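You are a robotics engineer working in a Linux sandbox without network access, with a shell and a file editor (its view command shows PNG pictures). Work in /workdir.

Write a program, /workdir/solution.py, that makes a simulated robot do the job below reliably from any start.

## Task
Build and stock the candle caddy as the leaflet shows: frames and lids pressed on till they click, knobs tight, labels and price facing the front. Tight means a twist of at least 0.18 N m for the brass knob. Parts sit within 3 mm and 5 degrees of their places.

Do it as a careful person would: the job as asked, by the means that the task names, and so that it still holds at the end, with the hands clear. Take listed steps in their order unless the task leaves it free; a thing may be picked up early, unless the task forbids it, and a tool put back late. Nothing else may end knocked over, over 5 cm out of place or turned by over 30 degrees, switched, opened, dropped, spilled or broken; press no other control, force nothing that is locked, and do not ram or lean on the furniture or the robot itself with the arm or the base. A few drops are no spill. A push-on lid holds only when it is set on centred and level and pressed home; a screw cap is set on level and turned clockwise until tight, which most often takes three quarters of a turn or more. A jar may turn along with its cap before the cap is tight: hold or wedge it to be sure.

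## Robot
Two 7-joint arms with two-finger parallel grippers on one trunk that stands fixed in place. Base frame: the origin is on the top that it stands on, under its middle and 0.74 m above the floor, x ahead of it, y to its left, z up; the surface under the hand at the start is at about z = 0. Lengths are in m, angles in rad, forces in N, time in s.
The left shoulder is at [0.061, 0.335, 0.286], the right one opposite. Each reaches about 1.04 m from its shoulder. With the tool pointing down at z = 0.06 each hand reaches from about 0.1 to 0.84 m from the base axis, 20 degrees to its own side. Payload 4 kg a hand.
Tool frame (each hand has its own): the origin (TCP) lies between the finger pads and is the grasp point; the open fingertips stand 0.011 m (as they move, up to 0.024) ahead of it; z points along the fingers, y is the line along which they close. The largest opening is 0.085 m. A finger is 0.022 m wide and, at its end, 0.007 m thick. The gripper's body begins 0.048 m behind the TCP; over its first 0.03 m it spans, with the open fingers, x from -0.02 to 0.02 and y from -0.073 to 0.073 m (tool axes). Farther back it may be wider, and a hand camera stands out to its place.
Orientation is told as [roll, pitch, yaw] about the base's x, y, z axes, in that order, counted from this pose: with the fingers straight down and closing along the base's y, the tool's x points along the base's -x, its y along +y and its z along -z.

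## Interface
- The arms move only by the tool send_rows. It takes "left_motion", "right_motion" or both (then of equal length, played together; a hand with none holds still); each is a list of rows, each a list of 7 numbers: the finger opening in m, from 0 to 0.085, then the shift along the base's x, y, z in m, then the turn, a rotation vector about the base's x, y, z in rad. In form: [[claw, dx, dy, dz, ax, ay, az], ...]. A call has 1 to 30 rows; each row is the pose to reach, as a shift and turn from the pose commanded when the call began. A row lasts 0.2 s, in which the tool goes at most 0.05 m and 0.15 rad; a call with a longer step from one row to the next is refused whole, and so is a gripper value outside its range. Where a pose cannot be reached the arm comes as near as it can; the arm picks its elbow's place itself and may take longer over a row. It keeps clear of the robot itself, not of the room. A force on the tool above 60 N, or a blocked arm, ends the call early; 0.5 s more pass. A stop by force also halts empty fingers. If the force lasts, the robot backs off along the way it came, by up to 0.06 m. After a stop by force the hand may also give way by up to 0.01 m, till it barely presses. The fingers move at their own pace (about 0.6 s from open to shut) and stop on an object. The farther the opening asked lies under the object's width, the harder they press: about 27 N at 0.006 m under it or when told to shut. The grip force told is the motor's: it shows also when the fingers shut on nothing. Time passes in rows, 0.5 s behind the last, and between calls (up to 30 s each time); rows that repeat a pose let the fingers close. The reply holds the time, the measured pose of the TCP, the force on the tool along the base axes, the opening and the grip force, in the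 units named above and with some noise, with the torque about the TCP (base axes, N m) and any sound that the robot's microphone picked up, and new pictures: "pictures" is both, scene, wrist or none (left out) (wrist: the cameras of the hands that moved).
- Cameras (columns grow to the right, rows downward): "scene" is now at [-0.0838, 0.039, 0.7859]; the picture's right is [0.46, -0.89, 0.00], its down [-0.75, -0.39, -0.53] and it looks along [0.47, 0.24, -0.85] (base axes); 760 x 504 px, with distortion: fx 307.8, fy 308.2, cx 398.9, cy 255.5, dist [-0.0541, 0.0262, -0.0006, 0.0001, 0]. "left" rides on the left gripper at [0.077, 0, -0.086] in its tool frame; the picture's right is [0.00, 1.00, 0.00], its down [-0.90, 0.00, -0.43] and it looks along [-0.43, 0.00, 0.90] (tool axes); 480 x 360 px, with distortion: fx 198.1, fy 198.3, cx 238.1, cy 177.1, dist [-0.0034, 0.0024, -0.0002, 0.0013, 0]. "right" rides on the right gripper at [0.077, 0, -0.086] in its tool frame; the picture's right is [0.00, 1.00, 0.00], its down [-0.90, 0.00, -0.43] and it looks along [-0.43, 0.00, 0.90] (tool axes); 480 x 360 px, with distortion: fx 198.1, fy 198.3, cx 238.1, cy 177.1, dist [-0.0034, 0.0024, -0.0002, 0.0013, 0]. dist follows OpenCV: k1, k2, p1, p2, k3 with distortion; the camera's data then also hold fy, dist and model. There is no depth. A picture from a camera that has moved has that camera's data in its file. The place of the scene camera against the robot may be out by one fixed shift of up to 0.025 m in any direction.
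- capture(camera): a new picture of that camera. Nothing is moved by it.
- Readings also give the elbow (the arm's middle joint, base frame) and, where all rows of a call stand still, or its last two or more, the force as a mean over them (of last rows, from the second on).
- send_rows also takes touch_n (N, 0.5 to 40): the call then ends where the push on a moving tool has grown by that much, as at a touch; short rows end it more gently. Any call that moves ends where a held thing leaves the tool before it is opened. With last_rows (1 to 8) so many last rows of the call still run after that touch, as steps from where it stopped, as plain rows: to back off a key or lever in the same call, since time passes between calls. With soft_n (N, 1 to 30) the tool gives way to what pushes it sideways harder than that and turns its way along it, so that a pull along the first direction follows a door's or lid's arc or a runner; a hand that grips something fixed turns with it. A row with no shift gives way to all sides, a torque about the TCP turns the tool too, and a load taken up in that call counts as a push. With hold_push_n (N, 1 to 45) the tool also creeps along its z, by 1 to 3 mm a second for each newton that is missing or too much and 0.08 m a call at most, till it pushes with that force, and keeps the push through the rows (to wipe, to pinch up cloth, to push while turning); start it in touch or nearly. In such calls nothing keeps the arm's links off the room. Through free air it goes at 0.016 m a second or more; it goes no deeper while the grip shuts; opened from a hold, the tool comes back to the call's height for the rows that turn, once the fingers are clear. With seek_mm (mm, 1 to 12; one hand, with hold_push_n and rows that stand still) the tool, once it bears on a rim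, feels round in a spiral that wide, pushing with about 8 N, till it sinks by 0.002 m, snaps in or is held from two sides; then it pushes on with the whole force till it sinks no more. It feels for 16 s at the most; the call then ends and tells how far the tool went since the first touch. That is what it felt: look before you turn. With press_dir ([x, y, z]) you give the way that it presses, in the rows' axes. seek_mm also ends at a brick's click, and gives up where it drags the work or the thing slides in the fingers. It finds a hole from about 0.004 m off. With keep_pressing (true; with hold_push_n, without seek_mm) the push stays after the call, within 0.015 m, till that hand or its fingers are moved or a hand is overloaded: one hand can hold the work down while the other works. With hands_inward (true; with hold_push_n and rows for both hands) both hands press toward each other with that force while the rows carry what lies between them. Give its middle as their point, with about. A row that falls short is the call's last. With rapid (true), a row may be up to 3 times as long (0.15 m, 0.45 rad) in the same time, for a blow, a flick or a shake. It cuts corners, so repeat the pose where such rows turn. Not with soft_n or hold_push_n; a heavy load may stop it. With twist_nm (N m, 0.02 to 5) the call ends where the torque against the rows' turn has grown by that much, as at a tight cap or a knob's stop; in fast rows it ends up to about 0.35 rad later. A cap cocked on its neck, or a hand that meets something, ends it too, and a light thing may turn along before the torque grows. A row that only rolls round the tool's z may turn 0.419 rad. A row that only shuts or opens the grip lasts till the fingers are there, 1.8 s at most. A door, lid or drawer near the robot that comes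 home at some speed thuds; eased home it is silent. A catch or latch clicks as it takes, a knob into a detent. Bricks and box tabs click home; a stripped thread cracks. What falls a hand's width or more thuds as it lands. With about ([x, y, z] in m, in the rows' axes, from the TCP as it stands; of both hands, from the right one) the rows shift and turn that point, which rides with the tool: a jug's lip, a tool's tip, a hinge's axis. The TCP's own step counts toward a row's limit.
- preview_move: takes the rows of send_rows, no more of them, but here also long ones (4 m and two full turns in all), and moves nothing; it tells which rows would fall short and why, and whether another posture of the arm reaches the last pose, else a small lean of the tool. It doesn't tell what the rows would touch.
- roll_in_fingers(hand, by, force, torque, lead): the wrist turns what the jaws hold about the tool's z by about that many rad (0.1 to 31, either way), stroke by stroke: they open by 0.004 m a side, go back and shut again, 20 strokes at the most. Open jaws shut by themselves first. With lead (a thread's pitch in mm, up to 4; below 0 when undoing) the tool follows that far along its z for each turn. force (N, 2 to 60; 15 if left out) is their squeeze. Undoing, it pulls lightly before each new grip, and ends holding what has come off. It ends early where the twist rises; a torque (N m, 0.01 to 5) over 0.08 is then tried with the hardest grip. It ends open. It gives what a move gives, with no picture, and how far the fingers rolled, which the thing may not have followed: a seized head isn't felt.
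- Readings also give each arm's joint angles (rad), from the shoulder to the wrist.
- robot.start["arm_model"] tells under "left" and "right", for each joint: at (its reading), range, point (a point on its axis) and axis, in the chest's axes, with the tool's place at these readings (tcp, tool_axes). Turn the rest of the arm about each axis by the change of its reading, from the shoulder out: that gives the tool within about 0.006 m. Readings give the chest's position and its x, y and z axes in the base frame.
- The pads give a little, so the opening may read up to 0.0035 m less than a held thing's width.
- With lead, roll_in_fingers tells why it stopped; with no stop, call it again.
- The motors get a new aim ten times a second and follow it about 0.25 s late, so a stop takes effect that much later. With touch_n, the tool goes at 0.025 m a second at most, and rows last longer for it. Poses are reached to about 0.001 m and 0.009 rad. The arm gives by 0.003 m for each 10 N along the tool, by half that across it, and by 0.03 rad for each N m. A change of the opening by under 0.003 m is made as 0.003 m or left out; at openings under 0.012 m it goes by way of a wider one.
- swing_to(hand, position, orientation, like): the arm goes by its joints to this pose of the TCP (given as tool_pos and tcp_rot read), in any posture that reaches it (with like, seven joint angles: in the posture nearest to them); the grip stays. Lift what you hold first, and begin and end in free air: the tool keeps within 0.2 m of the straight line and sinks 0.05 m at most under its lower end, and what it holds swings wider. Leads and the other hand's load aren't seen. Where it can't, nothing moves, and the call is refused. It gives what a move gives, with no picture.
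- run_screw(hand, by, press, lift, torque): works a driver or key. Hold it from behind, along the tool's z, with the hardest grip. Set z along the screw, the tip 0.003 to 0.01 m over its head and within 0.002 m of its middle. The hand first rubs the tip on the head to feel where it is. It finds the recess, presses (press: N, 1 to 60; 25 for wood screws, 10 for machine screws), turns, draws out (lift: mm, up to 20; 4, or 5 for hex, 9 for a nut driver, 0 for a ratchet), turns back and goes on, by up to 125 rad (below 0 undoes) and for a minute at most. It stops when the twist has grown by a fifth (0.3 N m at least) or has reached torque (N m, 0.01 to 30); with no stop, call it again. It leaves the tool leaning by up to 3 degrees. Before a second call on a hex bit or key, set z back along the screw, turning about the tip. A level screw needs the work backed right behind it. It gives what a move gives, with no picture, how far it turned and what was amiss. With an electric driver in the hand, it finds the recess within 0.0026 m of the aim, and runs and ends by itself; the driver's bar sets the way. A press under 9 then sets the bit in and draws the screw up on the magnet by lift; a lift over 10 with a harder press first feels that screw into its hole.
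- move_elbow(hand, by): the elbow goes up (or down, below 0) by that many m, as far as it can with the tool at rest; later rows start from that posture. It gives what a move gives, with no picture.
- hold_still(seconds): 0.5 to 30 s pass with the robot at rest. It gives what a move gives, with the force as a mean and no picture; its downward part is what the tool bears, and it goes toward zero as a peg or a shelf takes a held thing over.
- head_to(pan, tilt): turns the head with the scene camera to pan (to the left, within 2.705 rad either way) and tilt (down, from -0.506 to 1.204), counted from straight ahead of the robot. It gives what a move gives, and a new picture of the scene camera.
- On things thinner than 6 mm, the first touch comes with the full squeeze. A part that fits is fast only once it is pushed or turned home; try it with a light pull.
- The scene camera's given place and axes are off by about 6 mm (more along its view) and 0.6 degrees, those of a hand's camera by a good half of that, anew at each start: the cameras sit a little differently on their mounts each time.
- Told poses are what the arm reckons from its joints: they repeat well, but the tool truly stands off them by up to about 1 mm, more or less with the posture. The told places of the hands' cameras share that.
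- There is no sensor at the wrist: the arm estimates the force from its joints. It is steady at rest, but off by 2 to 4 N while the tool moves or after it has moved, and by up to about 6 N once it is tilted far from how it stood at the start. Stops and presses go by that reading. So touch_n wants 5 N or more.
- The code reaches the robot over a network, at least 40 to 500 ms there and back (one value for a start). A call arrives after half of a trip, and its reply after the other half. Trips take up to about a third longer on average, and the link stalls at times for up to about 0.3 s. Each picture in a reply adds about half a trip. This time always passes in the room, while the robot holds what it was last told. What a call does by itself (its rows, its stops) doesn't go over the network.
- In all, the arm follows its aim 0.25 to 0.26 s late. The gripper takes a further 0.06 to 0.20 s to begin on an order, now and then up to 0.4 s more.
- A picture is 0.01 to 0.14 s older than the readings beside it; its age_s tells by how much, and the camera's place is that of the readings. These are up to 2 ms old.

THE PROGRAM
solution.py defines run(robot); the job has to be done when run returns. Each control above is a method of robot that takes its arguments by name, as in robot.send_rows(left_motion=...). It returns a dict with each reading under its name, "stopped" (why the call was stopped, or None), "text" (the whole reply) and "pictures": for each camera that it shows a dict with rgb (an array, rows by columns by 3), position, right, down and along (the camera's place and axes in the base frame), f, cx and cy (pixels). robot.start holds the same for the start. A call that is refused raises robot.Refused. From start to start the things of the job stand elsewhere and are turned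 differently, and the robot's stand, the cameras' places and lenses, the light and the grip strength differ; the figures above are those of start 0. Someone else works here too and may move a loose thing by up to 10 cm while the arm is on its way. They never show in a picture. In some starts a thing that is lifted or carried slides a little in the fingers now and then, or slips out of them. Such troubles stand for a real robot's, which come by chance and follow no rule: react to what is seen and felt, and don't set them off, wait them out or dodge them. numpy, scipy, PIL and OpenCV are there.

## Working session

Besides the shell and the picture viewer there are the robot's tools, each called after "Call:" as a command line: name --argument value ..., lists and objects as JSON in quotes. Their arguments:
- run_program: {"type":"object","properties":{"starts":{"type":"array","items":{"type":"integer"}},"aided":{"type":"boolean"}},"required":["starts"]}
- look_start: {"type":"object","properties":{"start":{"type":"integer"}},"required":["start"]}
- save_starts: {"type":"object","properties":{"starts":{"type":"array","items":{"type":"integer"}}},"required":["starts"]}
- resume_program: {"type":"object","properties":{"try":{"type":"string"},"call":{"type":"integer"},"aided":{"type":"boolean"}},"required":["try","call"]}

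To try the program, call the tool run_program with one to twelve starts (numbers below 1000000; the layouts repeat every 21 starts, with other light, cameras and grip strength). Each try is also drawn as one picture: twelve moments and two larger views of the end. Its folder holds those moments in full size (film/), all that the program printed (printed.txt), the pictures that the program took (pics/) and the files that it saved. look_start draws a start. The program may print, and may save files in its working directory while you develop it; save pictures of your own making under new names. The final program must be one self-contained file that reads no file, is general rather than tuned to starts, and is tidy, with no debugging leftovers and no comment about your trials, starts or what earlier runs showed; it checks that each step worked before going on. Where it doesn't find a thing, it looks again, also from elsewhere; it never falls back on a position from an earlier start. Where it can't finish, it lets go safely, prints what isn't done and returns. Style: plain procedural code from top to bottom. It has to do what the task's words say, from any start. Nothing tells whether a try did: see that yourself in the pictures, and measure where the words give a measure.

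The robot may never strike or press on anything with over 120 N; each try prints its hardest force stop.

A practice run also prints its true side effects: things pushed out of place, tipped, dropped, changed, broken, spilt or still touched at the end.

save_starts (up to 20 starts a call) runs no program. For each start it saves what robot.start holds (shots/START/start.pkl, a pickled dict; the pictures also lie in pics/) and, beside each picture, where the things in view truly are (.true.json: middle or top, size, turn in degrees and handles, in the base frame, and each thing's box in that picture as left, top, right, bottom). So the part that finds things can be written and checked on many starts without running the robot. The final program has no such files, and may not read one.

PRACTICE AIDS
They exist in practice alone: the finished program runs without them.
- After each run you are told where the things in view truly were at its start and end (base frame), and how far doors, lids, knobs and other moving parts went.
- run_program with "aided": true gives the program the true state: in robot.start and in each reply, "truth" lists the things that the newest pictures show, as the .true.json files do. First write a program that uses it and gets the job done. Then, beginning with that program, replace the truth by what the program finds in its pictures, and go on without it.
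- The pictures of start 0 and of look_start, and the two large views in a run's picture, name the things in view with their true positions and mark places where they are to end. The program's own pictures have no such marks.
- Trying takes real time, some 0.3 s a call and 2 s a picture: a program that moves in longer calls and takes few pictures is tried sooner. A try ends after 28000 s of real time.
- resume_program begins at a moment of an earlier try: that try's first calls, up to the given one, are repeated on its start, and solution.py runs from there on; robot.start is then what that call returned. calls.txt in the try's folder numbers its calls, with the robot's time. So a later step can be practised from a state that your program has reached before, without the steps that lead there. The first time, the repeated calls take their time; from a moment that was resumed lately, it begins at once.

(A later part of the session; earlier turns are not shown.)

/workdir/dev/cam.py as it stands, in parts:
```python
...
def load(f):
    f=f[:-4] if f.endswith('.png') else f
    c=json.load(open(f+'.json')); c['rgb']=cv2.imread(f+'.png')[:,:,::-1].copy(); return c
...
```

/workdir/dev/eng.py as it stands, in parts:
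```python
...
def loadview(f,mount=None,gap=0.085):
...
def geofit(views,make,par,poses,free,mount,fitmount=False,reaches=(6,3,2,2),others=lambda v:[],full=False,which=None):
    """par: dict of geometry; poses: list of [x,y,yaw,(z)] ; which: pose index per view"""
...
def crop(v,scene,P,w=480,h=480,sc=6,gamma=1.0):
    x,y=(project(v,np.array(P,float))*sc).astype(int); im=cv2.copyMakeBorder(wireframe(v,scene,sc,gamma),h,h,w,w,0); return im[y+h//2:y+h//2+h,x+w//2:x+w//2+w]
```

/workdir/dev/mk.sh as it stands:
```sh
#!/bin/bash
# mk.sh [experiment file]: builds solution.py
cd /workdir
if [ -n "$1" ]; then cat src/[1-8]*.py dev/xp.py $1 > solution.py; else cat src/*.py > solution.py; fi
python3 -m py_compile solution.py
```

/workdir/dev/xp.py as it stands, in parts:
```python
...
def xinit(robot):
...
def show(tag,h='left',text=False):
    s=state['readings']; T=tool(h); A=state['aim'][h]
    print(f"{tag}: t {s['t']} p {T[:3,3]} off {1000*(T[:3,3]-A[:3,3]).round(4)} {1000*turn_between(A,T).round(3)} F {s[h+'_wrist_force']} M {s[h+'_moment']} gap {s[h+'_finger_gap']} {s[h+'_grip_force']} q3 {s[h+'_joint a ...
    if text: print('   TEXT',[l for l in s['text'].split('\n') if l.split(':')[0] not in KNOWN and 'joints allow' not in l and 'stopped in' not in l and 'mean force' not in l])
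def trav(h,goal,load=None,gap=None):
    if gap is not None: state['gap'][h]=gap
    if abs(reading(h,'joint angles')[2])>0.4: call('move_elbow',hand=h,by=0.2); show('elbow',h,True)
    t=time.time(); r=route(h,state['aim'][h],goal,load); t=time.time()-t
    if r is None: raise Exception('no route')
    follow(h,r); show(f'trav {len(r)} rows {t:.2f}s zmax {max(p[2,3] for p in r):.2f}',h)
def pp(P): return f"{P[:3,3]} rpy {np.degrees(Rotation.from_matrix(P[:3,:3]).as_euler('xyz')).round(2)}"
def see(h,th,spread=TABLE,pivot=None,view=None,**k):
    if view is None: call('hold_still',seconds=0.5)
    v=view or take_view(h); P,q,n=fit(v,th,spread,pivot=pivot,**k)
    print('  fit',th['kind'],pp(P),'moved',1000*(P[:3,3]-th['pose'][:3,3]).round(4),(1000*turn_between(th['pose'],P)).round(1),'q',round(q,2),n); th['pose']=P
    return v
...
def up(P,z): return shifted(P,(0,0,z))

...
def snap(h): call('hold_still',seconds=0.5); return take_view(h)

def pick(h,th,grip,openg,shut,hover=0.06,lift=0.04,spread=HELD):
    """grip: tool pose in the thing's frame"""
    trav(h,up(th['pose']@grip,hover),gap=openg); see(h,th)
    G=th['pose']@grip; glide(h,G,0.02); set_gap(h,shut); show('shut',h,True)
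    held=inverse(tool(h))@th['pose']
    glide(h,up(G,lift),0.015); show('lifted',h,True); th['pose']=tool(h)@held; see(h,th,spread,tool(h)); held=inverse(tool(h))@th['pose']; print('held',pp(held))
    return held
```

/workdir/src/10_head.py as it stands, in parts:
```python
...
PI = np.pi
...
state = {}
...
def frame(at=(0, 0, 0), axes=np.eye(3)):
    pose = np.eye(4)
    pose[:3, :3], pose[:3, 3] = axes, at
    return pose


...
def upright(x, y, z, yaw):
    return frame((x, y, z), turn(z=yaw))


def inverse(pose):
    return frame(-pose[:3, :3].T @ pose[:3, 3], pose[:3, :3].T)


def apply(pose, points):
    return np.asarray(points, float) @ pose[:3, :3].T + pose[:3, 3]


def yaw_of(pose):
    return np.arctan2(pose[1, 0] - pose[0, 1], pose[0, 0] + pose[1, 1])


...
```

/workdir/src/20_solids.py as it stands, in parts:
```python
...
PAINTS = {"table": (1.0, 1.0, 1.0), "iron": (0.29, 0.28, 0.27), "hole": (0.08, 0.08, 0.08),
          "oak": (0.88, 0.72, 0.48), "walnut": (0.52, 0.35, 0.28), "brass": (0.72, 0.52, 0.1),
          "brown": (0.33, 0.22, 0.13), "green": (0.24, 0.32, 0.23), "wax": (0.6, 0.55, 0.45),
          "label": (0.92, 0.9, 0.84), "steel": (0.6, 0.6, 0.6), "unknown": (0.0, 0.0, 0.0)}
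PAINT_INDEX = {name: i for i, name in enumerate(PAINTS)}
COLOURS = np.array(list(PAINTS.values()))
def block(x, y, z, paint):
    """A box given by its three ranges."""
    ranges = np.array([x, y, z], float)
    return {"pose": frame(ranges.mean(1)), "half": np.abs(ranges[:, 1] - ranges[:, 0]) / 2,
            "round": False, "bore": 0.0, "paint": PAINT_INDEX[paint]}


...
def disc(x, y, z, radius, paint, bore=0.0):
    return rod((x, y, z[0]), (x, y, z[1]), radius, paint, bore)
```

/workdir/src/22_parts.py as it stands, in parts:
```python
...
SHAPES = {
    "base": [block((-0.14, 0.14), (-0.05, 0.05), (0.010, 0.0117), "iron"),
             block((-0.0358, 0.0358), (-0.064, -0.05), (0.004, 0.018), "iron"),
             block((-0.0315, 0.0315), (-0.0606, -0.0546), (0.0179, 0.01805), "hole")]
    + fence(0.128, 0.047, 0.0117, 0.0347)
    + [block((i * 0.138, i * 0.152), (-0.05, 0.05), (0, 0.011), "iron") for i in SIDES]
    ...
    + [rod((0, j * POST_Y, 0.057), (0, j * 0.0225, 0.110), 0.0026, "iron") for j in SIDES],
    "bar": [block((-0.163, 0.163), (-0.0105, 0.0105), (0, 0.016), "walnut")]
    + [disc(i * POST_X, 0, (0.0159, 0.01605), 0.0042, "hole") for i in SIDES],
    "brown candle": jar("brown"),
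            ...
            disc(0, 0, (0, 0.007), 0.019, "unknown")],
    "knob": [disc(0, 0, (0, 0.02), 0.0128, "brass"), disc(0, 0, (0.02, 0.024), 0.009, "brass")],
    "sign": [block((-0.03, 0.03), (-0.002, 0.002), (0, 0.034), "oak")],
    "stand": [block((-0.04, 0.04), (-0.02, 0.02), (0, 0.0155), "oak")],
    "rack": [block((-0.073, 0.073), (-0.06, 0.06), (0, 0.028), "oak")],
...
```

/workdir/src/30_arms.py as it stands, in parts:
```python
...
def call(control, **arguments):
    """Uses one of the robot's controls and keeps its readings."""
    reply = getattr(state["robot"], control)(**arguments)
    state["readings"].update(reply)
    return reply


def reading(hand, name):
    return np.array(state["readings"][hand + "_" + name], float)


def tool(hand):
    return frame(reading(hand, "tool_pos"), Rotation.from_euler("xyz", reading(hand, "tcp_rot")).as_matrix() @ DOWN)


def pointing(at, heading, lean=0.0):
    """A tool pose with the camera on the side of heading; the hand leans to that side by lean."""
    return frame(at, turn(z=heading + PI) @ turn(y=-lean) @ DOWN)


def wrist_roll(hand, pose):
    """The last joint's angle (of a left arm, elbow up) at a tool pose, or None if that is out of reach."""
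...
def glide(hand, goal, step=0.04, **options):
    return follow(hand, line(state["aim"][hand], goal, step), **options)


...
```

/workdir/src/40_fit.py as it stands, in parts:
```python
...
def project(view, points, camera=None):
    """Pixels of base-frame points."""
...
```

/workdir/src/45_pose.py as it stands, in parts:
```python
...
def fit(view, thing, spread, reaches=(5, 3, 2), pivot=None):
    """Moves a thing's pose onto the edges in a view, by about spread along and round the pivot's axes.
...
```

Call:
resume_program --try "010_start0" --call 139

```text
start 0: the program ran to its end; ended at 237 s after 34 calls; force stops 0; side effects: none; picture: runs/011_start0/film.png
truly, at the start (base frame, m): caddy base middle [0.374, 0.226, 0.018], turned 86.0 degrees; upper tier middle [0.513, 0.259, 0.014], turned 91.0 degrees; wooden handle bar middle [0.18, 0.222, 0.008], turned -94.0 degrees; small brown candle middle [0.438, 0.478, 0.031], turned 98.0 degrees; small green candle middle [0.421, 0.565, 0.031], turned 43.0 degrees; small brown candle middle [0.344, 0.687, 0.031], turned 103.0 degrees; small green candle middle [0.281, 0.519, 0.031], turned 104.0 degrees; small brown candle middle [0.243, 0.618, 0.031], turned 174.0 degrees; chalk price sign middle [0.553, 0.686, 0.023], turned 111.0 degrees; end frame middle [0.278, -0.141, 0.131], turned 82.0 degrees; brass knob middle [0.571, 0.471, 0.012], turned 115.0 degrees; end frame middle [0.29, -0.052, 0.131], turned 82.0 degrees; brass knob middle [0.544, 0.552, 0.012], turned 101.0 degrees; small candle lid middle [0.564, 0.027, 0.009], turned 107.0 degrees; small candle lid middle [0.528, -0.05, 0.009], turned 111.0 degrees; small candle lid middle [0.563, -0.187, 0.009],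 turned 86.0 degrees
truly, at the end (base frame, m): caddy base middle [0.374, 0.226, 0.018], turned 86.0 degrees; upper tier middle [0.368, 0.226, 0.142], turned 86.0 degrees; wooden handle bar middle [0.367, 0.227, 0.242], turned -94.0 degrees; small brown candle middle [0.438, 0.478, 0.031], turned 98.0 degrees; small green candle middle [0.421, 0.565, 0.031], turned 43.0 degrees; small brown candle middle [0.344, 0.687, 0.031], turned 103.0 degrees; small green candle middle [0.281, 0.519, 0.031], turned 104.0 degrees; small brown candle middle [0.243, 0.618, 0.031], turned 174.0 degrees; chalk price sign middle [0.553, 0.686, 0.023], turned 111.0 degrees; end frame middle [0.357, 0.081, 0.137], turned 86.0 degrees; brass knob middle [0.564, 0.396, 0.012], turned -71.0 degrees; end frame middle [0.378, 0.371, 0.137], turned -94.0 degrees; brass knob middle [0.544, 0.552, 0.012], turned 101.0 degrees; small candle lid middle [0.564, 0.027, 0.009], turned 107.0 degrees; small candle lid middle [0.528, -0.05, 0.009], turned 111.0 degrees; small candle lid middle [0.563, -0.187, 0.009], turned 86.0 degrees
 0.  -0.2] [0. 0. 0.] F [0.2, 0.2, -0.9] M [0.04, 0.02, 0.03] gap 0.0256 27.1 q3 0.312 stop None
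  fit knob [0.3773 0.3714 0.2891] rpy [ 0.05 -3.85 -1.9 ] moved [ 0.3  0.4 -1.1] [ -1.5 -50.1  -0.3] q 0.92 23
held [-0.0033  0.0001  0.0331] rpy [179.99   3.85   0.37]
  fit frame [0.3781 0.3707 0.012 ] rpy [ 0.    0.   88.22] moved [ 1.  -0.2 -0. ] [-0.   0.  41.8] q 1.0 12
  fit bar [0.3661 0.2272 0.2345] rpy [ 0.   0.  86.1] moved [-0.4  0.9 -0. ] [-0.   0.   4.7] q 0.99 132
above: t 199.4 p [0.3805 0.3711 0.3008] off [ 0.3 -0.1  0.3] [-0. -2.  1.] F [-0.3, -0.6, -0.1] M [0.14, -0.05, 0.02] gap 0.0256 27.2 q3 0.311 stop None
touch: t 201.9 p [0.3805 0.3715 0.2909] off [0. 0. 0.] [0. 0. 0.] F [-0.4, -0.3, -1.4] M [0.13, 0.01, 0.09] gap 0.0256 27.0 q3 0.311 stop stopped in row 1 (left hand): the force on the tool changed by as much as was asked; the c
   TEXT []
expected z 0.2825370627382129
roll: t 224.1 p [0.3799 0.3715 0.2884] off [0. 0. 0.] [0. 0. 0.] F [0.2, -0.3, -0.6] M [0.13, 0.03, 0.08] gap 0.0 21.4 q3 0.279 stop the grip shut on nothing
   TEXT ['heard: thud', 'fingers rolled: 2.443', 'strokes: 2']
-0.513]
left_elbow: [0.0891, 0.3321, 0.7059]
right_tool_pos: [0.3996, -0.2603, 0.4201]
right_tcp_rot: [-0.002, 0.0, -2.945]
right_wrist_force: [0.8, 0.1, -0.4]
right_mean force: [0.8, -0.21, -0.42]
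right_moment: [-0.05, -0.07, 0.18]
right_finger_gap: 0.0852
right_grip_force: 0.0
right_joint angles: [0.241, 0.079, 0.049, 1.415, -0.005, 1.648, 0.005]
right_elbow: [0.0931, -0.3271, 0.7048]
chest position: [-0.0, -0.0, 0.2858]
chest axes: [[1.0, 0.0, 0.0], [0.0, 1.0, 0.0], [0.0, 0.0, 1.0]]
head pan, tilt: [0.475, 1.009]
heard: thud
fingers rolled: 2.443
strokes: 2
stopped: the grip shut on nothing ['heard', 'fingers rolled', 'strokes']
roll: t 227.3 p [0.3799 0.3715 0.2884] off [0. 0. 0.] [0. 0. 0.] F [0.5, -0.3, -0.4] M [0.13, 0.07, 0.08] gap 0.0 22.3 q3 0.279 stop the jaws are shut, and hold nothing
   TEXT ['fingers rolled: 0.0', 'strokes: 0']
 ['fingers rolled', 'strokes']
roll: t 230.5 p [0.3799 0.3715 0.2884] off [0. 0. 0.] [0. 0. 0.] F [0.4, -0.1, -0.7] M [0.1, 0.05, 0.08] gap 0.0 21.9 q3 0.279 stop the jaws are shut, and hold nothing
   TEXT ['fingers rolled: 0.0', 'strokes: 0']
 ['fingers rolled', 'strokes']
roll: t 233.7 p [0.3799 0.3714 0.2884] off [0. 0. 0.] [0. 0. 0.] F [0.2, -0.4, -0.6] M [0.15, 0.03, 0.08] gap 0.0 21.7 q3 0.279 stop the jaws are shut, and hold nothing
   TEXT ['fingers rolled: 0.0', 'strokes: 0']
 ['fingers rolled', 'strokes']
```

```bash
cd /workdir && head -14 runs/011_start0/printed.txt | cut -c1-220; ls runs/011_start0/pics/*.png; python3 - <<'EOF'
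import cv2,glob,numpy as np
fs=sorted(glob.glob('runs/011_start0/pics/*left.png'))[:6]
ims=[]
for f in fs:
    im=cv2.imread(f)[150:290,170:310]; im=cv2.resize(im,None,fx=3,fy=3,interpolation=cv2.INTER_CUBIC); cv2.putText(im,f.split('/')[-1],(3,14),0,0.5,(0,255,255)); ims.append(im)
cv2.imwrite('tmp/a.png',np.vstack([np.hstack(ims[:3]),np.hstack(ims[3:6])]))
EOF
```

```text
trav 22 rows 0.02s zmax 0.37: t 188.3 p [0.5711 0.4715 0.0789] off [ 0.1  0.5 -0.1] [0. 0. 4.] F [-0.5, 0.8, -0.7] M [0.01, -0.03, 0.04] gap 0.05 0.1 q3 0.332 stop None
  fit knob [ 0.5698  0.4707 -0.    ] rpy [-0.    0.   -1.89] moved [-1.2 -0.3 -0. ] [ -0.    0.  -32.9] q 0.96 53
shut: t 191.8 p [0.5703 0.4708 0.0289] off [ 0.5  0.1 -0.1] [ 1. -0.  5.] F [-0.2, 0.0, 0.3] M [0.15, -0.07, 0.1] gap 0.0256 26.9 q3 0.293 stop None
   TEXT []
lifted: t 193.0 p [0.5701 0.4707 0.0697] off [0.3 0.  0.7] [ 1. -0.  5.] F [-0.3, 0.0, -1.2] M [0.11, 0.1, 0.03] gap 0.0256 26.6 q3 0.309 stop None
   TEXT []
  fit knob [0.567  0.4705 0.0372] rpy [ 0.03 -0.97 -1.88] moved [-2.6 -0.  -3.6] [  0. -17.   0.] q 0.91 32
held [-0.0031  0.0004  0.032 ] rpy [179.98   0.97   0.3 ]
trav 13 rows 0.01s zmax 0.32: t 197.4 p [0.3801 0.3712 0.3223] off [-0.1  0.  -0.2] [0. 0. 0.] F [0.2, 0.2, -0.9] M [0.04, 0.02, 0.03] gap 0.0256 27.1 q3 0.312 stop None
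  fit knob [0.3773 0.3714 0.2891] rpy [ 0.05 -3.85 -1.9 ] moved [ 0.3  0.4 -1.1] [ -1.5 -50.1  -0.3] q 0.92 23
held [-0.0033  0.0001  0.0331] rpy [179.99   3.85   0.37]
  fit frame [0.3781 0.3707 0.012 ] rpy [ 0.    0.   88.22] moved [ 1.  -0.2 -0. ] [-0.   0.  41.8] q 1.0 12
  fit bar [0.3661 0.2272 0.2345] rpy [ 0.   0.  86.1] moved [-0.4  0.9 -0. ] [-0.   0.   4.7] q 0.99 132
above: t 199.4 p [0.3805 0.3711 0.3008] off [ 0.3 -0.1  0.3] [-0. -2.  1.] F [-0.3, -0.6, -0.1] M [0.14, -0.05, 0.02] gap 0.0256 27.2 q3 0.311 stop None
runs/011_start0/pics/173_left.png
runs/011_start0/pics/178_left.png
runs/011_start0/pics/182_left.png
runs/011_start0/pics/185_left.png
runs/011_start0/pics/188_left.png
runs/011_start0/pics/192_left.png
runs/011_start0/pics/195_left.png
runs/011_start0/pics/198_left.png
runs/011_start0/pics/201_left.png
runs/011_start0/pics/205_left.png
```

View /workdir/tmp/a.png

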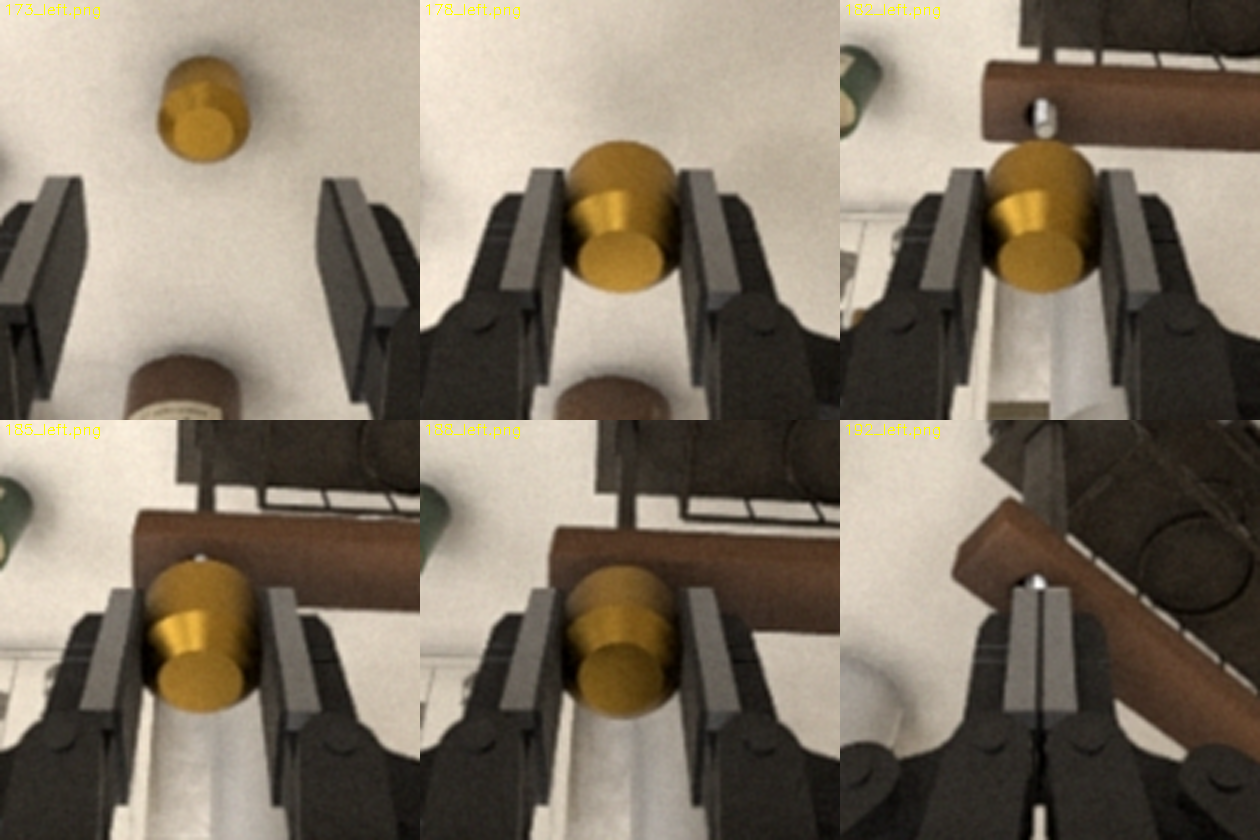

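```bash
cd /workdir && cat > tmp/k.py <<'EOF'
exec(open('dev/eng.py').read())
m=np.load('tmp/m1.npy')
v1=loadview('runs/011_start0/pics/173_left',m,0.05); v2=loadview('runs/011_start0/pics/178_left',m,0.0256)
def make(p): return [disc(0,0,(0,0.001),p['r0'],'brass'),disc(0,0,(p['z1'],p['z2']),0.0128,'brass'),disc(0,0,(p['H']-0.001,p['H']),p['r2'],'brass')]
par=dict(r0=0.0105,z1=0.012,z2=0.014,r2=0.008,H=0.024)
S=make(par)
a=crop(v1,[(S,upright(0.5708,0.4708,0,0))],(0.5708,0.4708,0.012),sc=10)
b=crop(v2,[(S,upright(0.5706,0.4707,0.0408,0))],(0.5708,0.4708,0.052),sc=8)
cv2.imwrite('tmp/a.png',np.hstack([a,b]))
EOF
python3 tmp/k.py; grep -h -A8 knob shots/0/pics/*scene*.true.json | head -30
```

```text
{"time_s": 0.0, "things": [{"name": "caddy base", "centre": [0.374, 0.226, 0.018], "size": [0.304, 0.114, 0.036], "yaw": 86.0, "tilt": 0, "foot_top_z": [0.0, 0.036], "box": [361, 219, 466, 292]}, {"name": "upper tier", "centre": [0.513, 0.259, 0.014], "size": [0.316, 0.06, 0.027], "yaw": 91.0, "tilt": 0, "foot_top_z": [0.0, 0.027], "box": [376, 196, 471, 243]}, {"name": "wooden handle bar", "centre": [0.18, 0.222, 0.008], "size": [0.326, 0.022, 0.016], "yaw": -94.0, "tilt": 0, "foot_top_z": [0.0, 0.016], "box": [333, 276, 439, 342]}, {"name": "small brown candle", "centre": [0.438, 0.478, 0.031], "size": [0.047, 0.047, 0.062], "yaw": 98.0, "tilt": 0, "foot_top_z": [0.0, 0.062], "box": [343, 193, 360, 216]}, {"name": "small green candle", "centre": [0.421, 0.565, 0.031], "size": [0.047, 0.047, 0.062], "yaw": 43.0, "tilt": 0, "foot_top_z": [0.0, 0.062], "box": [318, 187, 336, 211]}, {"name": "small brown candle", "centre": [0.344, 0.687, 0.031], "size": [0.047, 0.047, 0.062], "yaw": 103.0, "tilt": 0, "foot_top_z": [0.0, 0.062]}, {"name": "small green candle", "centre": [0.281,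 0.519, 0.031], "size": [0.047, 0.047, 0.062], "yaw": 104.0, "tilt": 0, "foot_top_z": [0.0, 0.062], "box": [303, 222, 323, 247]}, {"name": "small brown candle", "centre": [0.243, 0.618, 0.031], "size": [0.047, 0.047, 0.062], "yaw": 174.0, "tilt": 0, "foot_top_z": [0.0, 0.062]}, {"name": "chalk price sign", "centre": [0.553, 0.686, 0.023], "size": [0.06, 0.004, 0.034], "yaw": 111.0, "tilt": 0, "foot_top_z": [0.006, 0.04], "box": [315, 162, 328, 168]}, {"name": "end frame", "centre": [0.278, -0.141, 0.131], "size": [0.012, 0.096, 0.25], "yaw": 82.0, "tilt": 0, "foot_top_z": [0.006, 0.256], "box": [518, 292, 571, 348]}, {"name": "brass knob", "centre": [0.571, 0.471, 0.012], "size": [0.026, 0.026, 0.024], "yaw": 115.0, "tilt": 0, "foot_top_z": [0.0, 0.024], "box": [371, 180, 378, 189]}, {"name": "end frame", "centre": [0.29, -0.052, 0.131], "size": [0.012, 0.096, 0.25], "yaw": 82.0, "tilt": 0, "foot_top_z": [0.006, 0.256], "box": [487, 269, 527, 328]}, {"name": "brass knob", "centre": [0.544, 0.552, 0.012], "size": [0.026, 0.026, 0.024], "yaw": 101.0, "tilt": 0, "foot_top_z": [0.0, 0.024], "box": [347, 177, 355, 186]}, {"name": "small candle lid", "centre": [0.564, 0.027, 0.009], "size": [0.049, 0.049, 0.017], "yaw": 107.0, "tilt": 0, "foot_top_z": [0.0, 0.017], "box": [488, 225, 504, 238]}, {"name": "small candle lid", "centre": [0.528, -0.05, 0.009], "size": [0.049, 0.049, 0.017], "yaw": 111.0, "tilt": 0, "foot_top_z": [0.0, 0.017], "box": [508, 242, 525, 257]}, {"name": "small candle lid", "centre": [0.563, -0.187, 0.009], "size": [0.049, 0.049, 0.017], "yaw": 86.0, "tilt": 0, "foot_top_z": [0.0, 0.017], "box": [555, 250, 572, 266]}]}
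```

View /workdir/tmp/a.png

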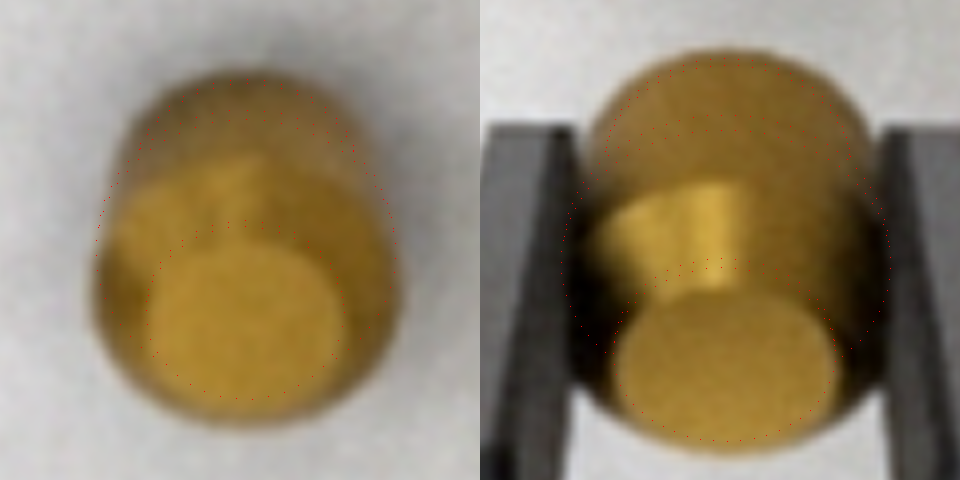

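```bash
cd /workdir && cat > dev/ex5.py <<'EOF'
def run(robot):
    X=xinit(robot); h='left'
    base=X['base']; base['pose']=B=upright(0.3665,0.2263,0,1.4980); front=yaw_of(B)-PI/2
    X['f1']['pose']=B@frame((0.145,0,0.012)); X['f2']['pose']=B@frame((-0.145,0,0.012))
    X['tier']['pose']=B@frame((0,0,0.1277)); X['bar']['pose']=B@frame((0,0,0.2345))
    glide(h,up(state['aim'][h],0.03))
    def go(at,hd,ln):
        P=pointing(at,hd,ln)
        if wrist_roll(h,P) is None: print('skip',at,hd,ln); return
        try: trav(h,P,gap=0.085)
        except Exception as e: print(e); return
        snap(h)
    for hd,ln in((-1.5,0),(-1.5,0.5),(0,0),(0,0.4),(1.5,0),(1.5,0.5)): go((0.571,0.471,0.06),hd,ln)
    for hd,ln in((1.95,0.0),(0.37,0),(0.37,0.3),(-1.2,0.0),(-1.2,0.4),(-2.3,0.4)): go((0.552,0.686,0.075),hd,ln)
    for hd,ln in((-1.6,0.0),(0,0),(0,0.5),(1.5,0),(1.5,0.4)): go((0.378,0.371,0.30),hd,ln)
EOF
dev/mk.sh dev/ex5.py
```

```text
(no output)
```

Call:
resume_program --try "010_start0" --call 139

```text
start 0: the program ran to its end; ended at 250 s after 58 calls; force stops 0; side effects: none; picture: runs/012_start0/film.png
truly, at the start (base frame, m): caddy base middle [0.374, 0.226, 0.018], turned 86.0 degrees; upper tier middle [0.513, 0.259, 0.014], turned 91.0 degrees; wooden handle bar middle [0.18, 0.222, 0.008], turned -94.0 degrees; small brown candle middle [0.438, 0.478, 0.031], turned 98.0 degrees; small green candle middle [0.421, 0.565, 0.031], turned 43.0 degrees; small brown candle middle [0.344, 0.687, 0.031], turned 103.0 degrees; small green candle middle [0.281, 0.519, 0.031], turned 104.0 degrees; small brown candle middle [0.243, 0.618, 0.031], turned 174.0 degrees; chalk price sign middle [0.553, 0.686, 0.023], turned 111.0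 degrees; end frame middle [0.278, -0.141, 0.131], turned 82.0 degrees; brass knob middle [0.571, 0.471, 0.012], turned 115.0 degrees; end frame middle [0.29, -0.052, 0.131], turned 82.0 degrees; brass knob middle [0.544, 0.552, 0.012], turned 101.0 degrees; small candle lid middle [0.564, 0.027, 0.009], turned 107.0 degrees; small candle lid middle [0.528, -0.05, 0.009], turned 111.0 degrees; small candle lid middle [0.563, -0.187, 0.009], turned 86.0 degrees
truly, at the end (base frame, m): caddy base middle [0.374, 0.225, 0.018], turned 86.0 degrees; upper tier middle [0.368, 0.226, 0.142], turned 86.0 degrees; wooden handle bar middle [0.367, 0.227, 0.242], turned -94.0 degrees; small brown candle middle [0.438, 0.478, 0.031], turned 98.0 degrees; small green candle middle [0.421, 0.565, 0.031], turned 43.0 degrees; small brown candle middle [0.344, 0.687, 0.031], turned 103.0 degrees; small green candle middle [0.281, 0.519, 0.031], turned 104.0 degrees; small brown candle middle [0.243, 0.618, 0.031], turned 174.0 degrees; chalk price sign middle [0.553, 0.686, 0.023], turned 111.0 degrees; end frame middle [0.357, 0.081, 0.137], turned 86.0 degrees; end frame middle [0.378, 0.371, 0.137], turned -94.0 degrees; brass knob middle [0.544, 0.552, 0.012], turned 101.0 degrees; small candle lid middle [0.564, 0.027, 0.009], turned 107.0 degrees; small candle lid middle [0.528, -0.05, 0.009], turned 111.0 degrees; small candle lid middle [0.563, -0.187, 0.009], turned 86.0 degrees; small candle lid middle [0.403, -0.022, 0.009], turned 117.0 degrees
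0.0 q3 0.379 stop None
   TEXT ['left hand out of reach, approached as far as the arm can: row 1']
trav 13 rows 0.01s zmax 0.07: t 214.4 p [0.5523 0.6864 0.0752] off [0.3 0.4 0.2] [2. 1. 6.] F [-0.8, -0.3, -1.3] M [0.03, -0.02, 0.12] gap 0.0852 0.1 q3 0.003 stop None
trav 3 rows 0.00s zmax 0.07: t 216.7 p [0.5526 0.6863 0.0764] off [0.6 0.3 1.4] [ 4. -4.  3.] F [0.3, -0.2, 0.1] M [0.08, 0.05, 0.02] gap 0.0852 0.1 q3 0.047 stop None
trav 13 rows 0.01s zmax 0.07: t 221.0 p [0.5528 0.6857 0.075 ] off [ 0.8 -0.3  0. ] [ 4. -3.  0.] F [-0.1, 0.3, -1.1] M [0.04, -0.04, 0.08] gap 0.0852 0.0 q3 -0.337 stop None
trav 4 rows 0.01s zmax 0.07: t 223.6 p [0.5524 0.6867 0.0745] off [ 0.4  0.7 -0.5] [ 1. -2.  6.] F [0.1, -0.3, -1.3] M [0.14, 0.15, 0.03] gap 0.0852 0.1 q3 -0.089 stop None
trav 9 rows 0.01s zmax 0.07: t 227.1 p [0.553  0.686  0.0757] off [ 1.  -0.   0.7] [ 1.  1. -2.] F [-1.3, 0.6, -1.9] M [0.11, -0.1, 0.05] gap 0.0852 0.0 q3 -0.382 stop None
trav 17 rows 0.01s zmax 0.30: t 232.4 p [0.3778 0.3713 0.2998] off [-0.2  0.3 -0.2] [ 3. -2.  1.] F [-1.2, -1.1, -1.1] M [0.12, -0.04, 0.14] gap 0.0852 0.0 q3 -0.653 stop None
elbow: t 234.4 p [0.3781 0.3712 0.2998] off [ 0.1  0.2 -0.2] [ 2. -0.  1.] F [-1.0, -0.9, -1.5] M [0.11, -0.04, 0.15] gap 0.0852 0.0 q3 -0.653 stop None
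   TEXT ['left hand out of reach, approached as far as the arm can: row 1']
trav 13 rows 0.01s zmax 0.30: t 237.6 p [0.3784 0.3712 0.2998] off [ 0.4  0.2 -0.2] [0. 0. 6.] F [-0.8, -0.2, 0.4] M [0.05, 0.0, 0.08] gap 0.0852 0.1 q3 -0.504 stop None
elbow: t 239.6 p [0.3785 0.3712 0.2998] off [ 0.5  0.2 -0.2] [0. 0. 2.] F [-0.6, -0.3, 0.2] M [0.06, 0.03, 0.08] gap 0.0852 0.1 q3 -0.506 stop None
   TEXT ['left hand out of reach, approached as far as the arm can: row 1']
trav 4 rows 0.01s zmax 0.30: t 240.9 p [0.3787 0.3713 0.3   ] off [0.7 0.3 0. ] [ 4.  2. -1.] F [0.9, -0.3, -0.4] M [0.04, 0.04, -0.01] gap 0.0852 0.1 q3 -0.565 stop None
elbow: t 243.3 p [0.3785 0.3711 0.2999] off [ 0.5  0.1 -0.1] [ 4.  2. -1.] F [1.3, -0.2, -0.4] M [0.12, 0.2, -0.01] gap 0.0852 0.1 q3 -0.391 stop None
   TEXT ['left hand out of reach, approached as far as the arm can: row 1']
trav 13 rows 0.01s zmax 0.30: t 246.4 p [0.3785 0.3711 0.2998] off [ 0.5  0.1 -0.2] [-2.  4.  6.] F [-1.7, 0.1, -0.5] M [0.05, -0.14, 0.04] gap 0.0852 0.0 q3 -0.199 stop None
trav 4 rows 0.01s zmax 0.30: t 249.1 p [0.3783 0.3715 0.3001] off [0.3 0.5 0.1] [-0. -2. -2.] F [-1.7, -0.4, -0.8] M [0.12, -0.18, 0.18] gap 0.0852 0.1 q3 -0.08 stop None
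```

```bash
cd /workdir && grep -n -E "skip|route" runs/012_start0/printed.txt; ls runs/012_start0/pics/*left.png | tr '\n' ' '; cat > tmp/k.py <<'EOF'
exec(open('dev/eng.py').read())
m=np.load('tmp/m1.npy')
fs=sorted(glob.glob('runs/012_start0/pics/*left.png'))
V=[loadview(f,m) for f in fs]
ims=[]
for i,v in enumerate(V):
    t=v['tool'][:3,3]
    c=(t[0],t[1],0.02) if t[2]<0.2 else (t[0],t[1],0.25)
    x,y=project(v,np.array(c)).astype(int); r=60 if t[1]>0.6 else 40
    im=cv2.resize(v['raw'][y-r:y+r,x-r:x+r,::-1].astype(np.uint8),(240,240),interpolation=cv2.INTER_CUBIC); cv2.putText(im,str(i),(3,14),0,0.5,(0,255,255)); ims.append(im)
while len(ims)%6: ims.append(ims[0]*0)
cv2.imwrite('tmp/a.png',np.vstack([np.hstack(ims[i:i+6]) for i in range(0,len(ims),6)]))
EOF
python3 tmp/k.py
```

```text
runs/012_start0/pics/172_left.png runs/012_start0/pics/176_left.png runs/012_start0/pics/180_left.png runs/012_start0/pics/183_left.png runs/012_start0/pics/187_left.png runs/012_start0/pics/191_left.png runs/012_start0/pics/194_left.png runs/012_start0/pics/199_left.png runs/012_start0/pics/202_left.png runs/012_start0/pics/205_left.png runs/012_start0/pics/208_left.png runs/012_start0/pics/212_left.png runs/012_start0/pics/215_left.png runs/012_start0/pics/219_left.png runs/012_start0/pics/224_left.png runs/012_start0/pics/228_left.png runs/012_start0/pics/231_left.png 
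```

View /workdir/tmp/a.png

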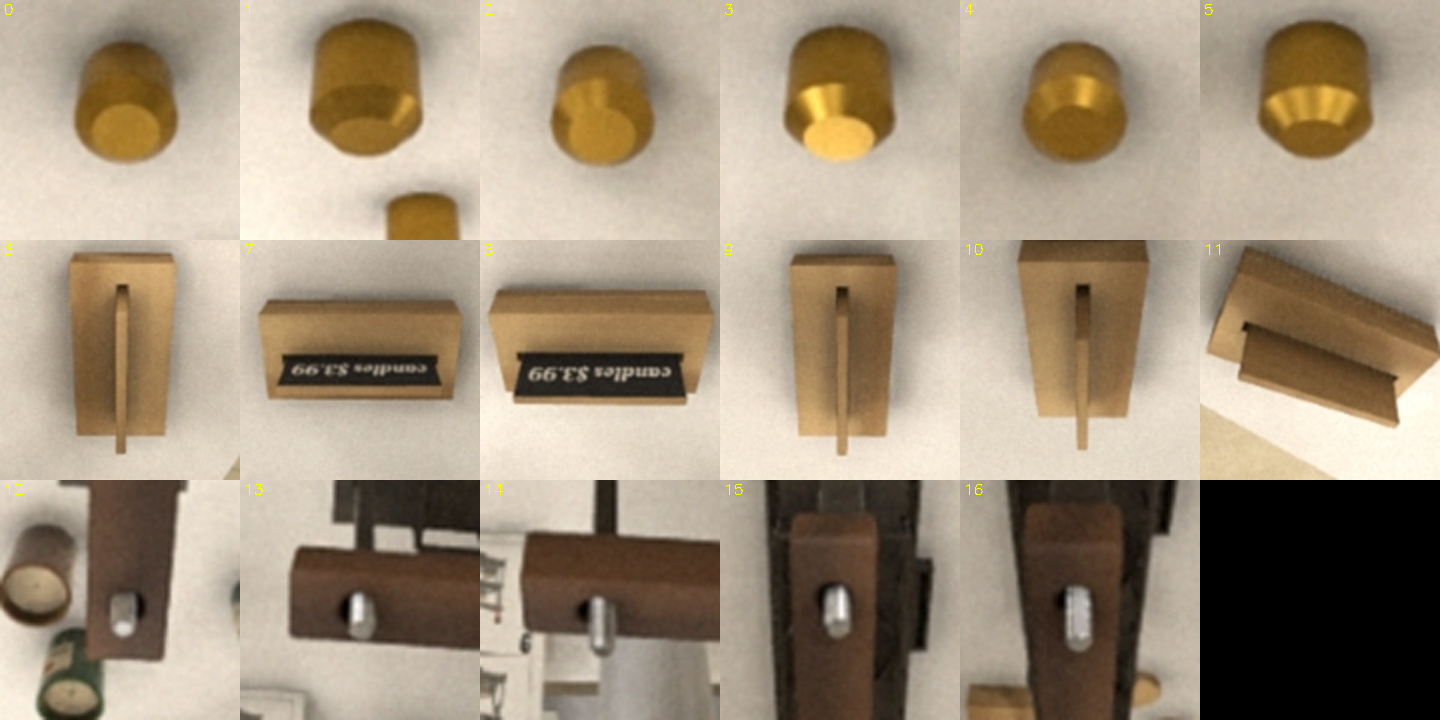

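```bash
cd /workdir && cat > tmp/k.py <<'EOF'
exec(open('dev/eng.py').read())
m=np.load('tmp/m1.npy')
fs=sorted(glob.glob('runs/012_start0/pics/*left.png'))
V=[loadview(f,m) for f in fs]
def make(p): return [disc(0,0,(0,p['z1']),p['r'],'brass'),disc(0,0,(p['z1'],0.024),p['r2'],'brass')]
_,Ps,S,p,E=geofit(V[:6],make,dict(z1=0.017,r=0.0128,r2=0.0078),[[0.571,0.471,0]],['z1','r','r2'],m)
for v in V[:6]:
    SHAPES['knob']=S; state['things']=[]
    P,q,n=fit(v,dict(kind='knob',pose=upright(0.571,0.471,0,0)),(0.01,0.01,1e-5,1e-5,1e-5,1e-5)); print(P[:3,3],q,n)
ims=[crop(v,[(S,Ps[0])],(0.571,0.471,0.012),300,300,sc=5) for v in V[:4]]
PAINTS['slate']=(0.15,0.15,0.15); PAINT_INDEX['slate']=len(PAINTS)-1; COLOURS=np.array(list(PAINTS.values()))
def make(p): return [block((-p['a'],p['a']),(-p['b'],p['b']),(0,p['h']),'oak'),block((-0.03+p['x'],0.03+p['x']),(p['y']-0.002,p['y']+0.002),(0.006,0.04),'oak'),block((-0.03+p['x'],0.03+p['x']),(p['y']-0.0021,p['y']-0.002),(0.006,0.04),'slate')]
_,Ps,S,p,E=geofit(V[6:12],make,dict(a=0.04,b=0.02,h=0.0155,x=0,y=0),[[0.5519,0.6859,1.9466]],['a','b','h','x','y'],m)
ims+=[crop(v,[(S,Ps[0])],(0.552,0.686,0.012),300,300,sc=2) for v in (V[6],V[7],V[8],V[11])]
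def make(p): return [block((-p['a'],p['a']),(-p['b'],p['b']),(0,p['h']),'walnut'),disc(p['hx'],0,(p['h']-0.0001,p['h']+0.00005),p['hr'],'hole'),disc(p['sx'],p['sy'],(0,p['sh']),p['sr'],'steel')]
B=upright(0.3665,0.2263,0,1.4980)
oth=lambda v:[(SHAPES['base'],B),(SHAPES['tier'],B@frame((0,0,0.1277))),(SHAPES['frame'][:2]+SHAPES['frame'][3:],B@frame((0.145,0,0.012)))]
_,Ps,S,p,E=geofit(V[12:],make,dict(a=0.163,b=0.011,h=0.016,hx=0.145,hr=0.0045,sx=0.145,sy=0,sh=0.0275,sr=0.003),[[0.3665,0.2263,1.498,0.2345]],['b','h','hx','hr','sx','sy','sh','sr'],m,others=oth)
print(apply(Ps[0],[p['sx'],p['sy'],p['sh']]),apply(B,[0.145,0,0]))
ims+=[crop(v,[(S,Ps[0])],(0.378,0.371,0.25),300,300,sc=4) for v in V[12:16]]
cv2.imwrite('tmp/a.png',np.vstack([np.hstack(ims[i:i+4]) for i in range(0,len(ims),4)]))
EOF
python3 tmp/k.py
```

```text
mount [ 0.0009 -0.0035  0.0003  0.0048 -0.0019 -0.0045] swell -0.1 poses [0.5696 0.4708 0.0017] mad 0.22532794566147976 389
{'z1': 19.44, 'r': 12.38, 'r2': 8.26}
[0.5697 0.4707 0.    ] 1.0 59
[ 0.5697  0.4709 -0.    ] 1.0 67
[ 0.5693  0.4709 -0.    ] 0.9473684210526315 54
[0.5692 0.4707 0.    ] 1.0 64
[0.5695 0.4706 0.    ] 0.9473684210526315 54
[ 0.5696  0.4708 -0.    ] 1.0 67
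mount [ 0.0009 -0.0035  0.0003  0.0048 -0.0019 -0.0045] swell -0.1 poses [0.5518 0.6861 1.946 ] mad 0.22365376832262884 1124
{'a': 39.69, 'b': 19.72, 'h': 17.49, 'x': 0.01, 'y': 0.13}
mount [ 0.0009 -0.0035  0.0003  0.0048 -0.0019 -0.0045] swell -0.1 poses [0.3663 0.2271 1.502  0.2359] mad 0.1115619703865131 601
{'b': 10.85, 'h': 14.37, 'hx': 145.31, 'hr': 4.92, 'sx': 143.78, 'sy': -1.04, 'sh': 25.93, 'sr': 2.86}
[0.3772 0.3705 0.2618] [0.377  0.3709 0.    ]
```

View /workdir/tmp/a.png

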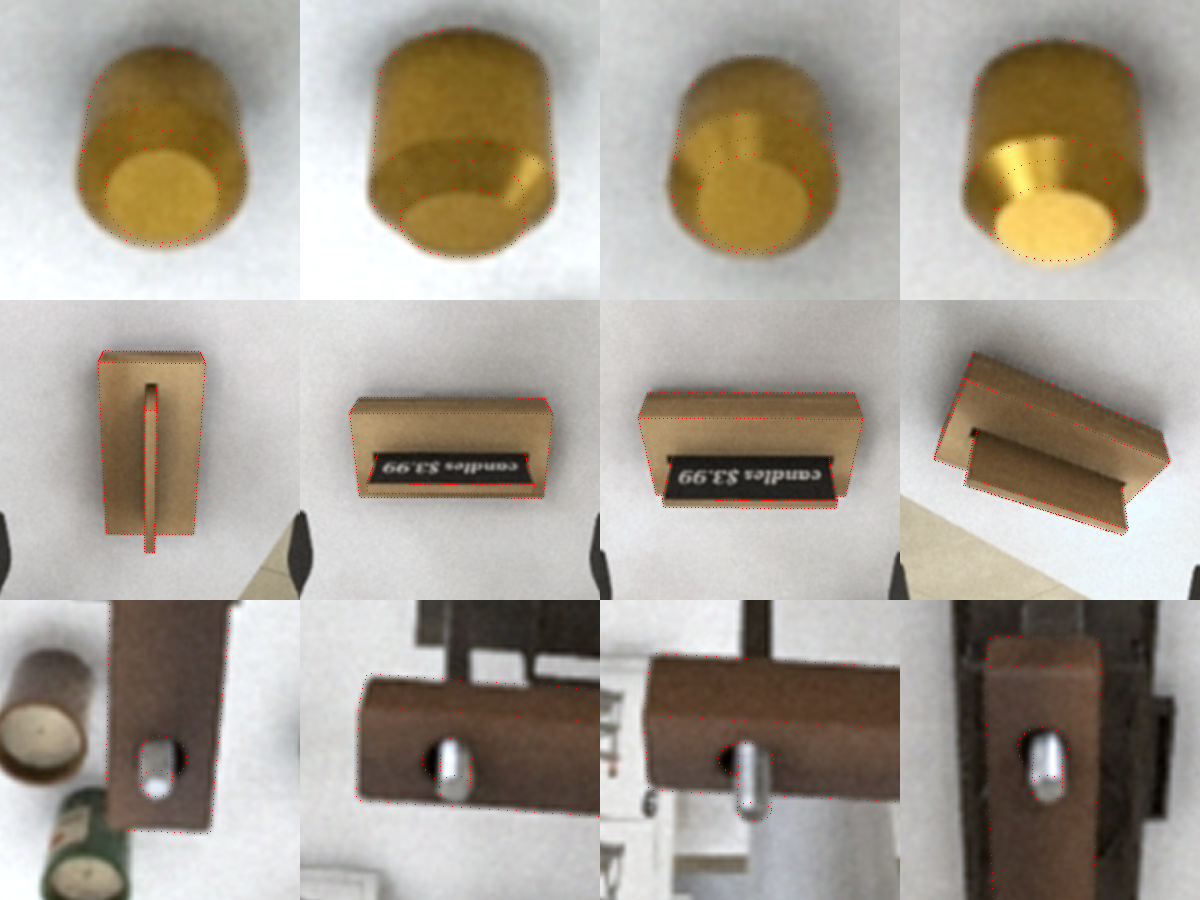

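```bash
cd /workdir && python3 - <<'EOF'
import re
s=open('src/22_parts.py').read()
s=s.replace('"knob": [disc(0, 0, (0, 0.02), 0.0128, "brass"), disc(0, 0, (0.02, 0.024), 0.009, "brass")],','"knob": [disc(0, 0, (0, 0.019), 0.0125, "brass"), disc(0, 0, (0.019, 0.024), 0.0083, "brass")],')
s=s.replace('(-0.0105, 0.0105), (0, 0.016), "walnut")]','(-0.0109, 0.0109), (0, 0.0158), "walnut")]').replace('(0.0159, 0.01605), 0.0042, "hole")','(0.0157, 0.01585), 0.0049, "hole")')
s=s.replace('"sign": [block((-0.03, 0.03), (-0.002, 0.002), (0, 0.034), "oak")],','"sign": [block((-0.03, 0.03), (-0.002, 0.002), (0, 0.034), "oak"),\n             block((-0.03, 0.03), (-0.0021, -0.002), (0, 0.034), "slate")],')
s=s.replace('block((-0.04, 0.04), (-0.02, 0.02), (0, 0.0155), "oak")','block((-0.0398, 0.0398), (-0.0198, 0.0198), (0, 0.0176), "oak")')
open('src/22_parts.py','w').write(s)
s=open('src/20_solids.py').read()
s=s.replace('"steel": (0.6, 0.6, 0.6), "unknown"','"steel": (0.6, 0.6, 0.6), "slate": (0.17, 0.17, 0.17),\n          "unknown"')
open('src/20_solids.py','w').write(s)
EOF
cat > dev/ex5.py <<'EOF'
def run(robot):
    X=xinit(robot); h='left'
    base=X['base']; base['pose']=B=upright(0.3665,0.2263,0,1.4980); front=yaw_of(B)-PI/2
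    X['f1']['pose']=B@frame((0.145,0,0.012)); X['f2']['pose']=B@frame((-0.145,0,0.012))
    X['tier']['pose']=B@frame((0,0,0.1277)); X['bar']['pose']=B@frame((0,0,0.2345))
    k=X['k1']
    glide(h,up(state['aim'][h],0.03))
    held=pick(h,k,pointing((0,0,0.028),0),0.05,0.01,0.05,0.04,spread=(0.003,0.001,1e-5,1e-5,1e-5,1e-5))
    tgt=frame((0.3772,0.3705,0.2505))
    P=frame(tgt[:3,3],k['pose'][:3,:3])@inverse(held)
    trav(h,up(P,0.04),(k,held)); k['pose']=tool(h)@held; v=see(h,k,(0.0001,0.001,0.003,1e-5,1e-5,1e-5),tool(h)); held=inverse(tool(h))@k['pose']; print('held',pp(held))
    glide(h,up(P,0.016)); show('above'); snap(h)
    glide(h,up(P,-0.003),touch_n=6); show('touch',text=True); print('expected z',P[2,3]); snap(h)
    for i in range(3):
        r=call('roll_in_fingers',hand=h,by=6.3,force=20,torque=0.25,lead=1.0); state['aim'][h]=tool(h); state['gap'][h]=float(reading(h,'finger_gap')); show('roll',text=True); print(r['stopped']); snap(h)
    glide(h,up(state['aim'][h],0.05)); snap(h)
EOF
dev/mk.sh dev/ex5.py
```

```text
(no output)
```

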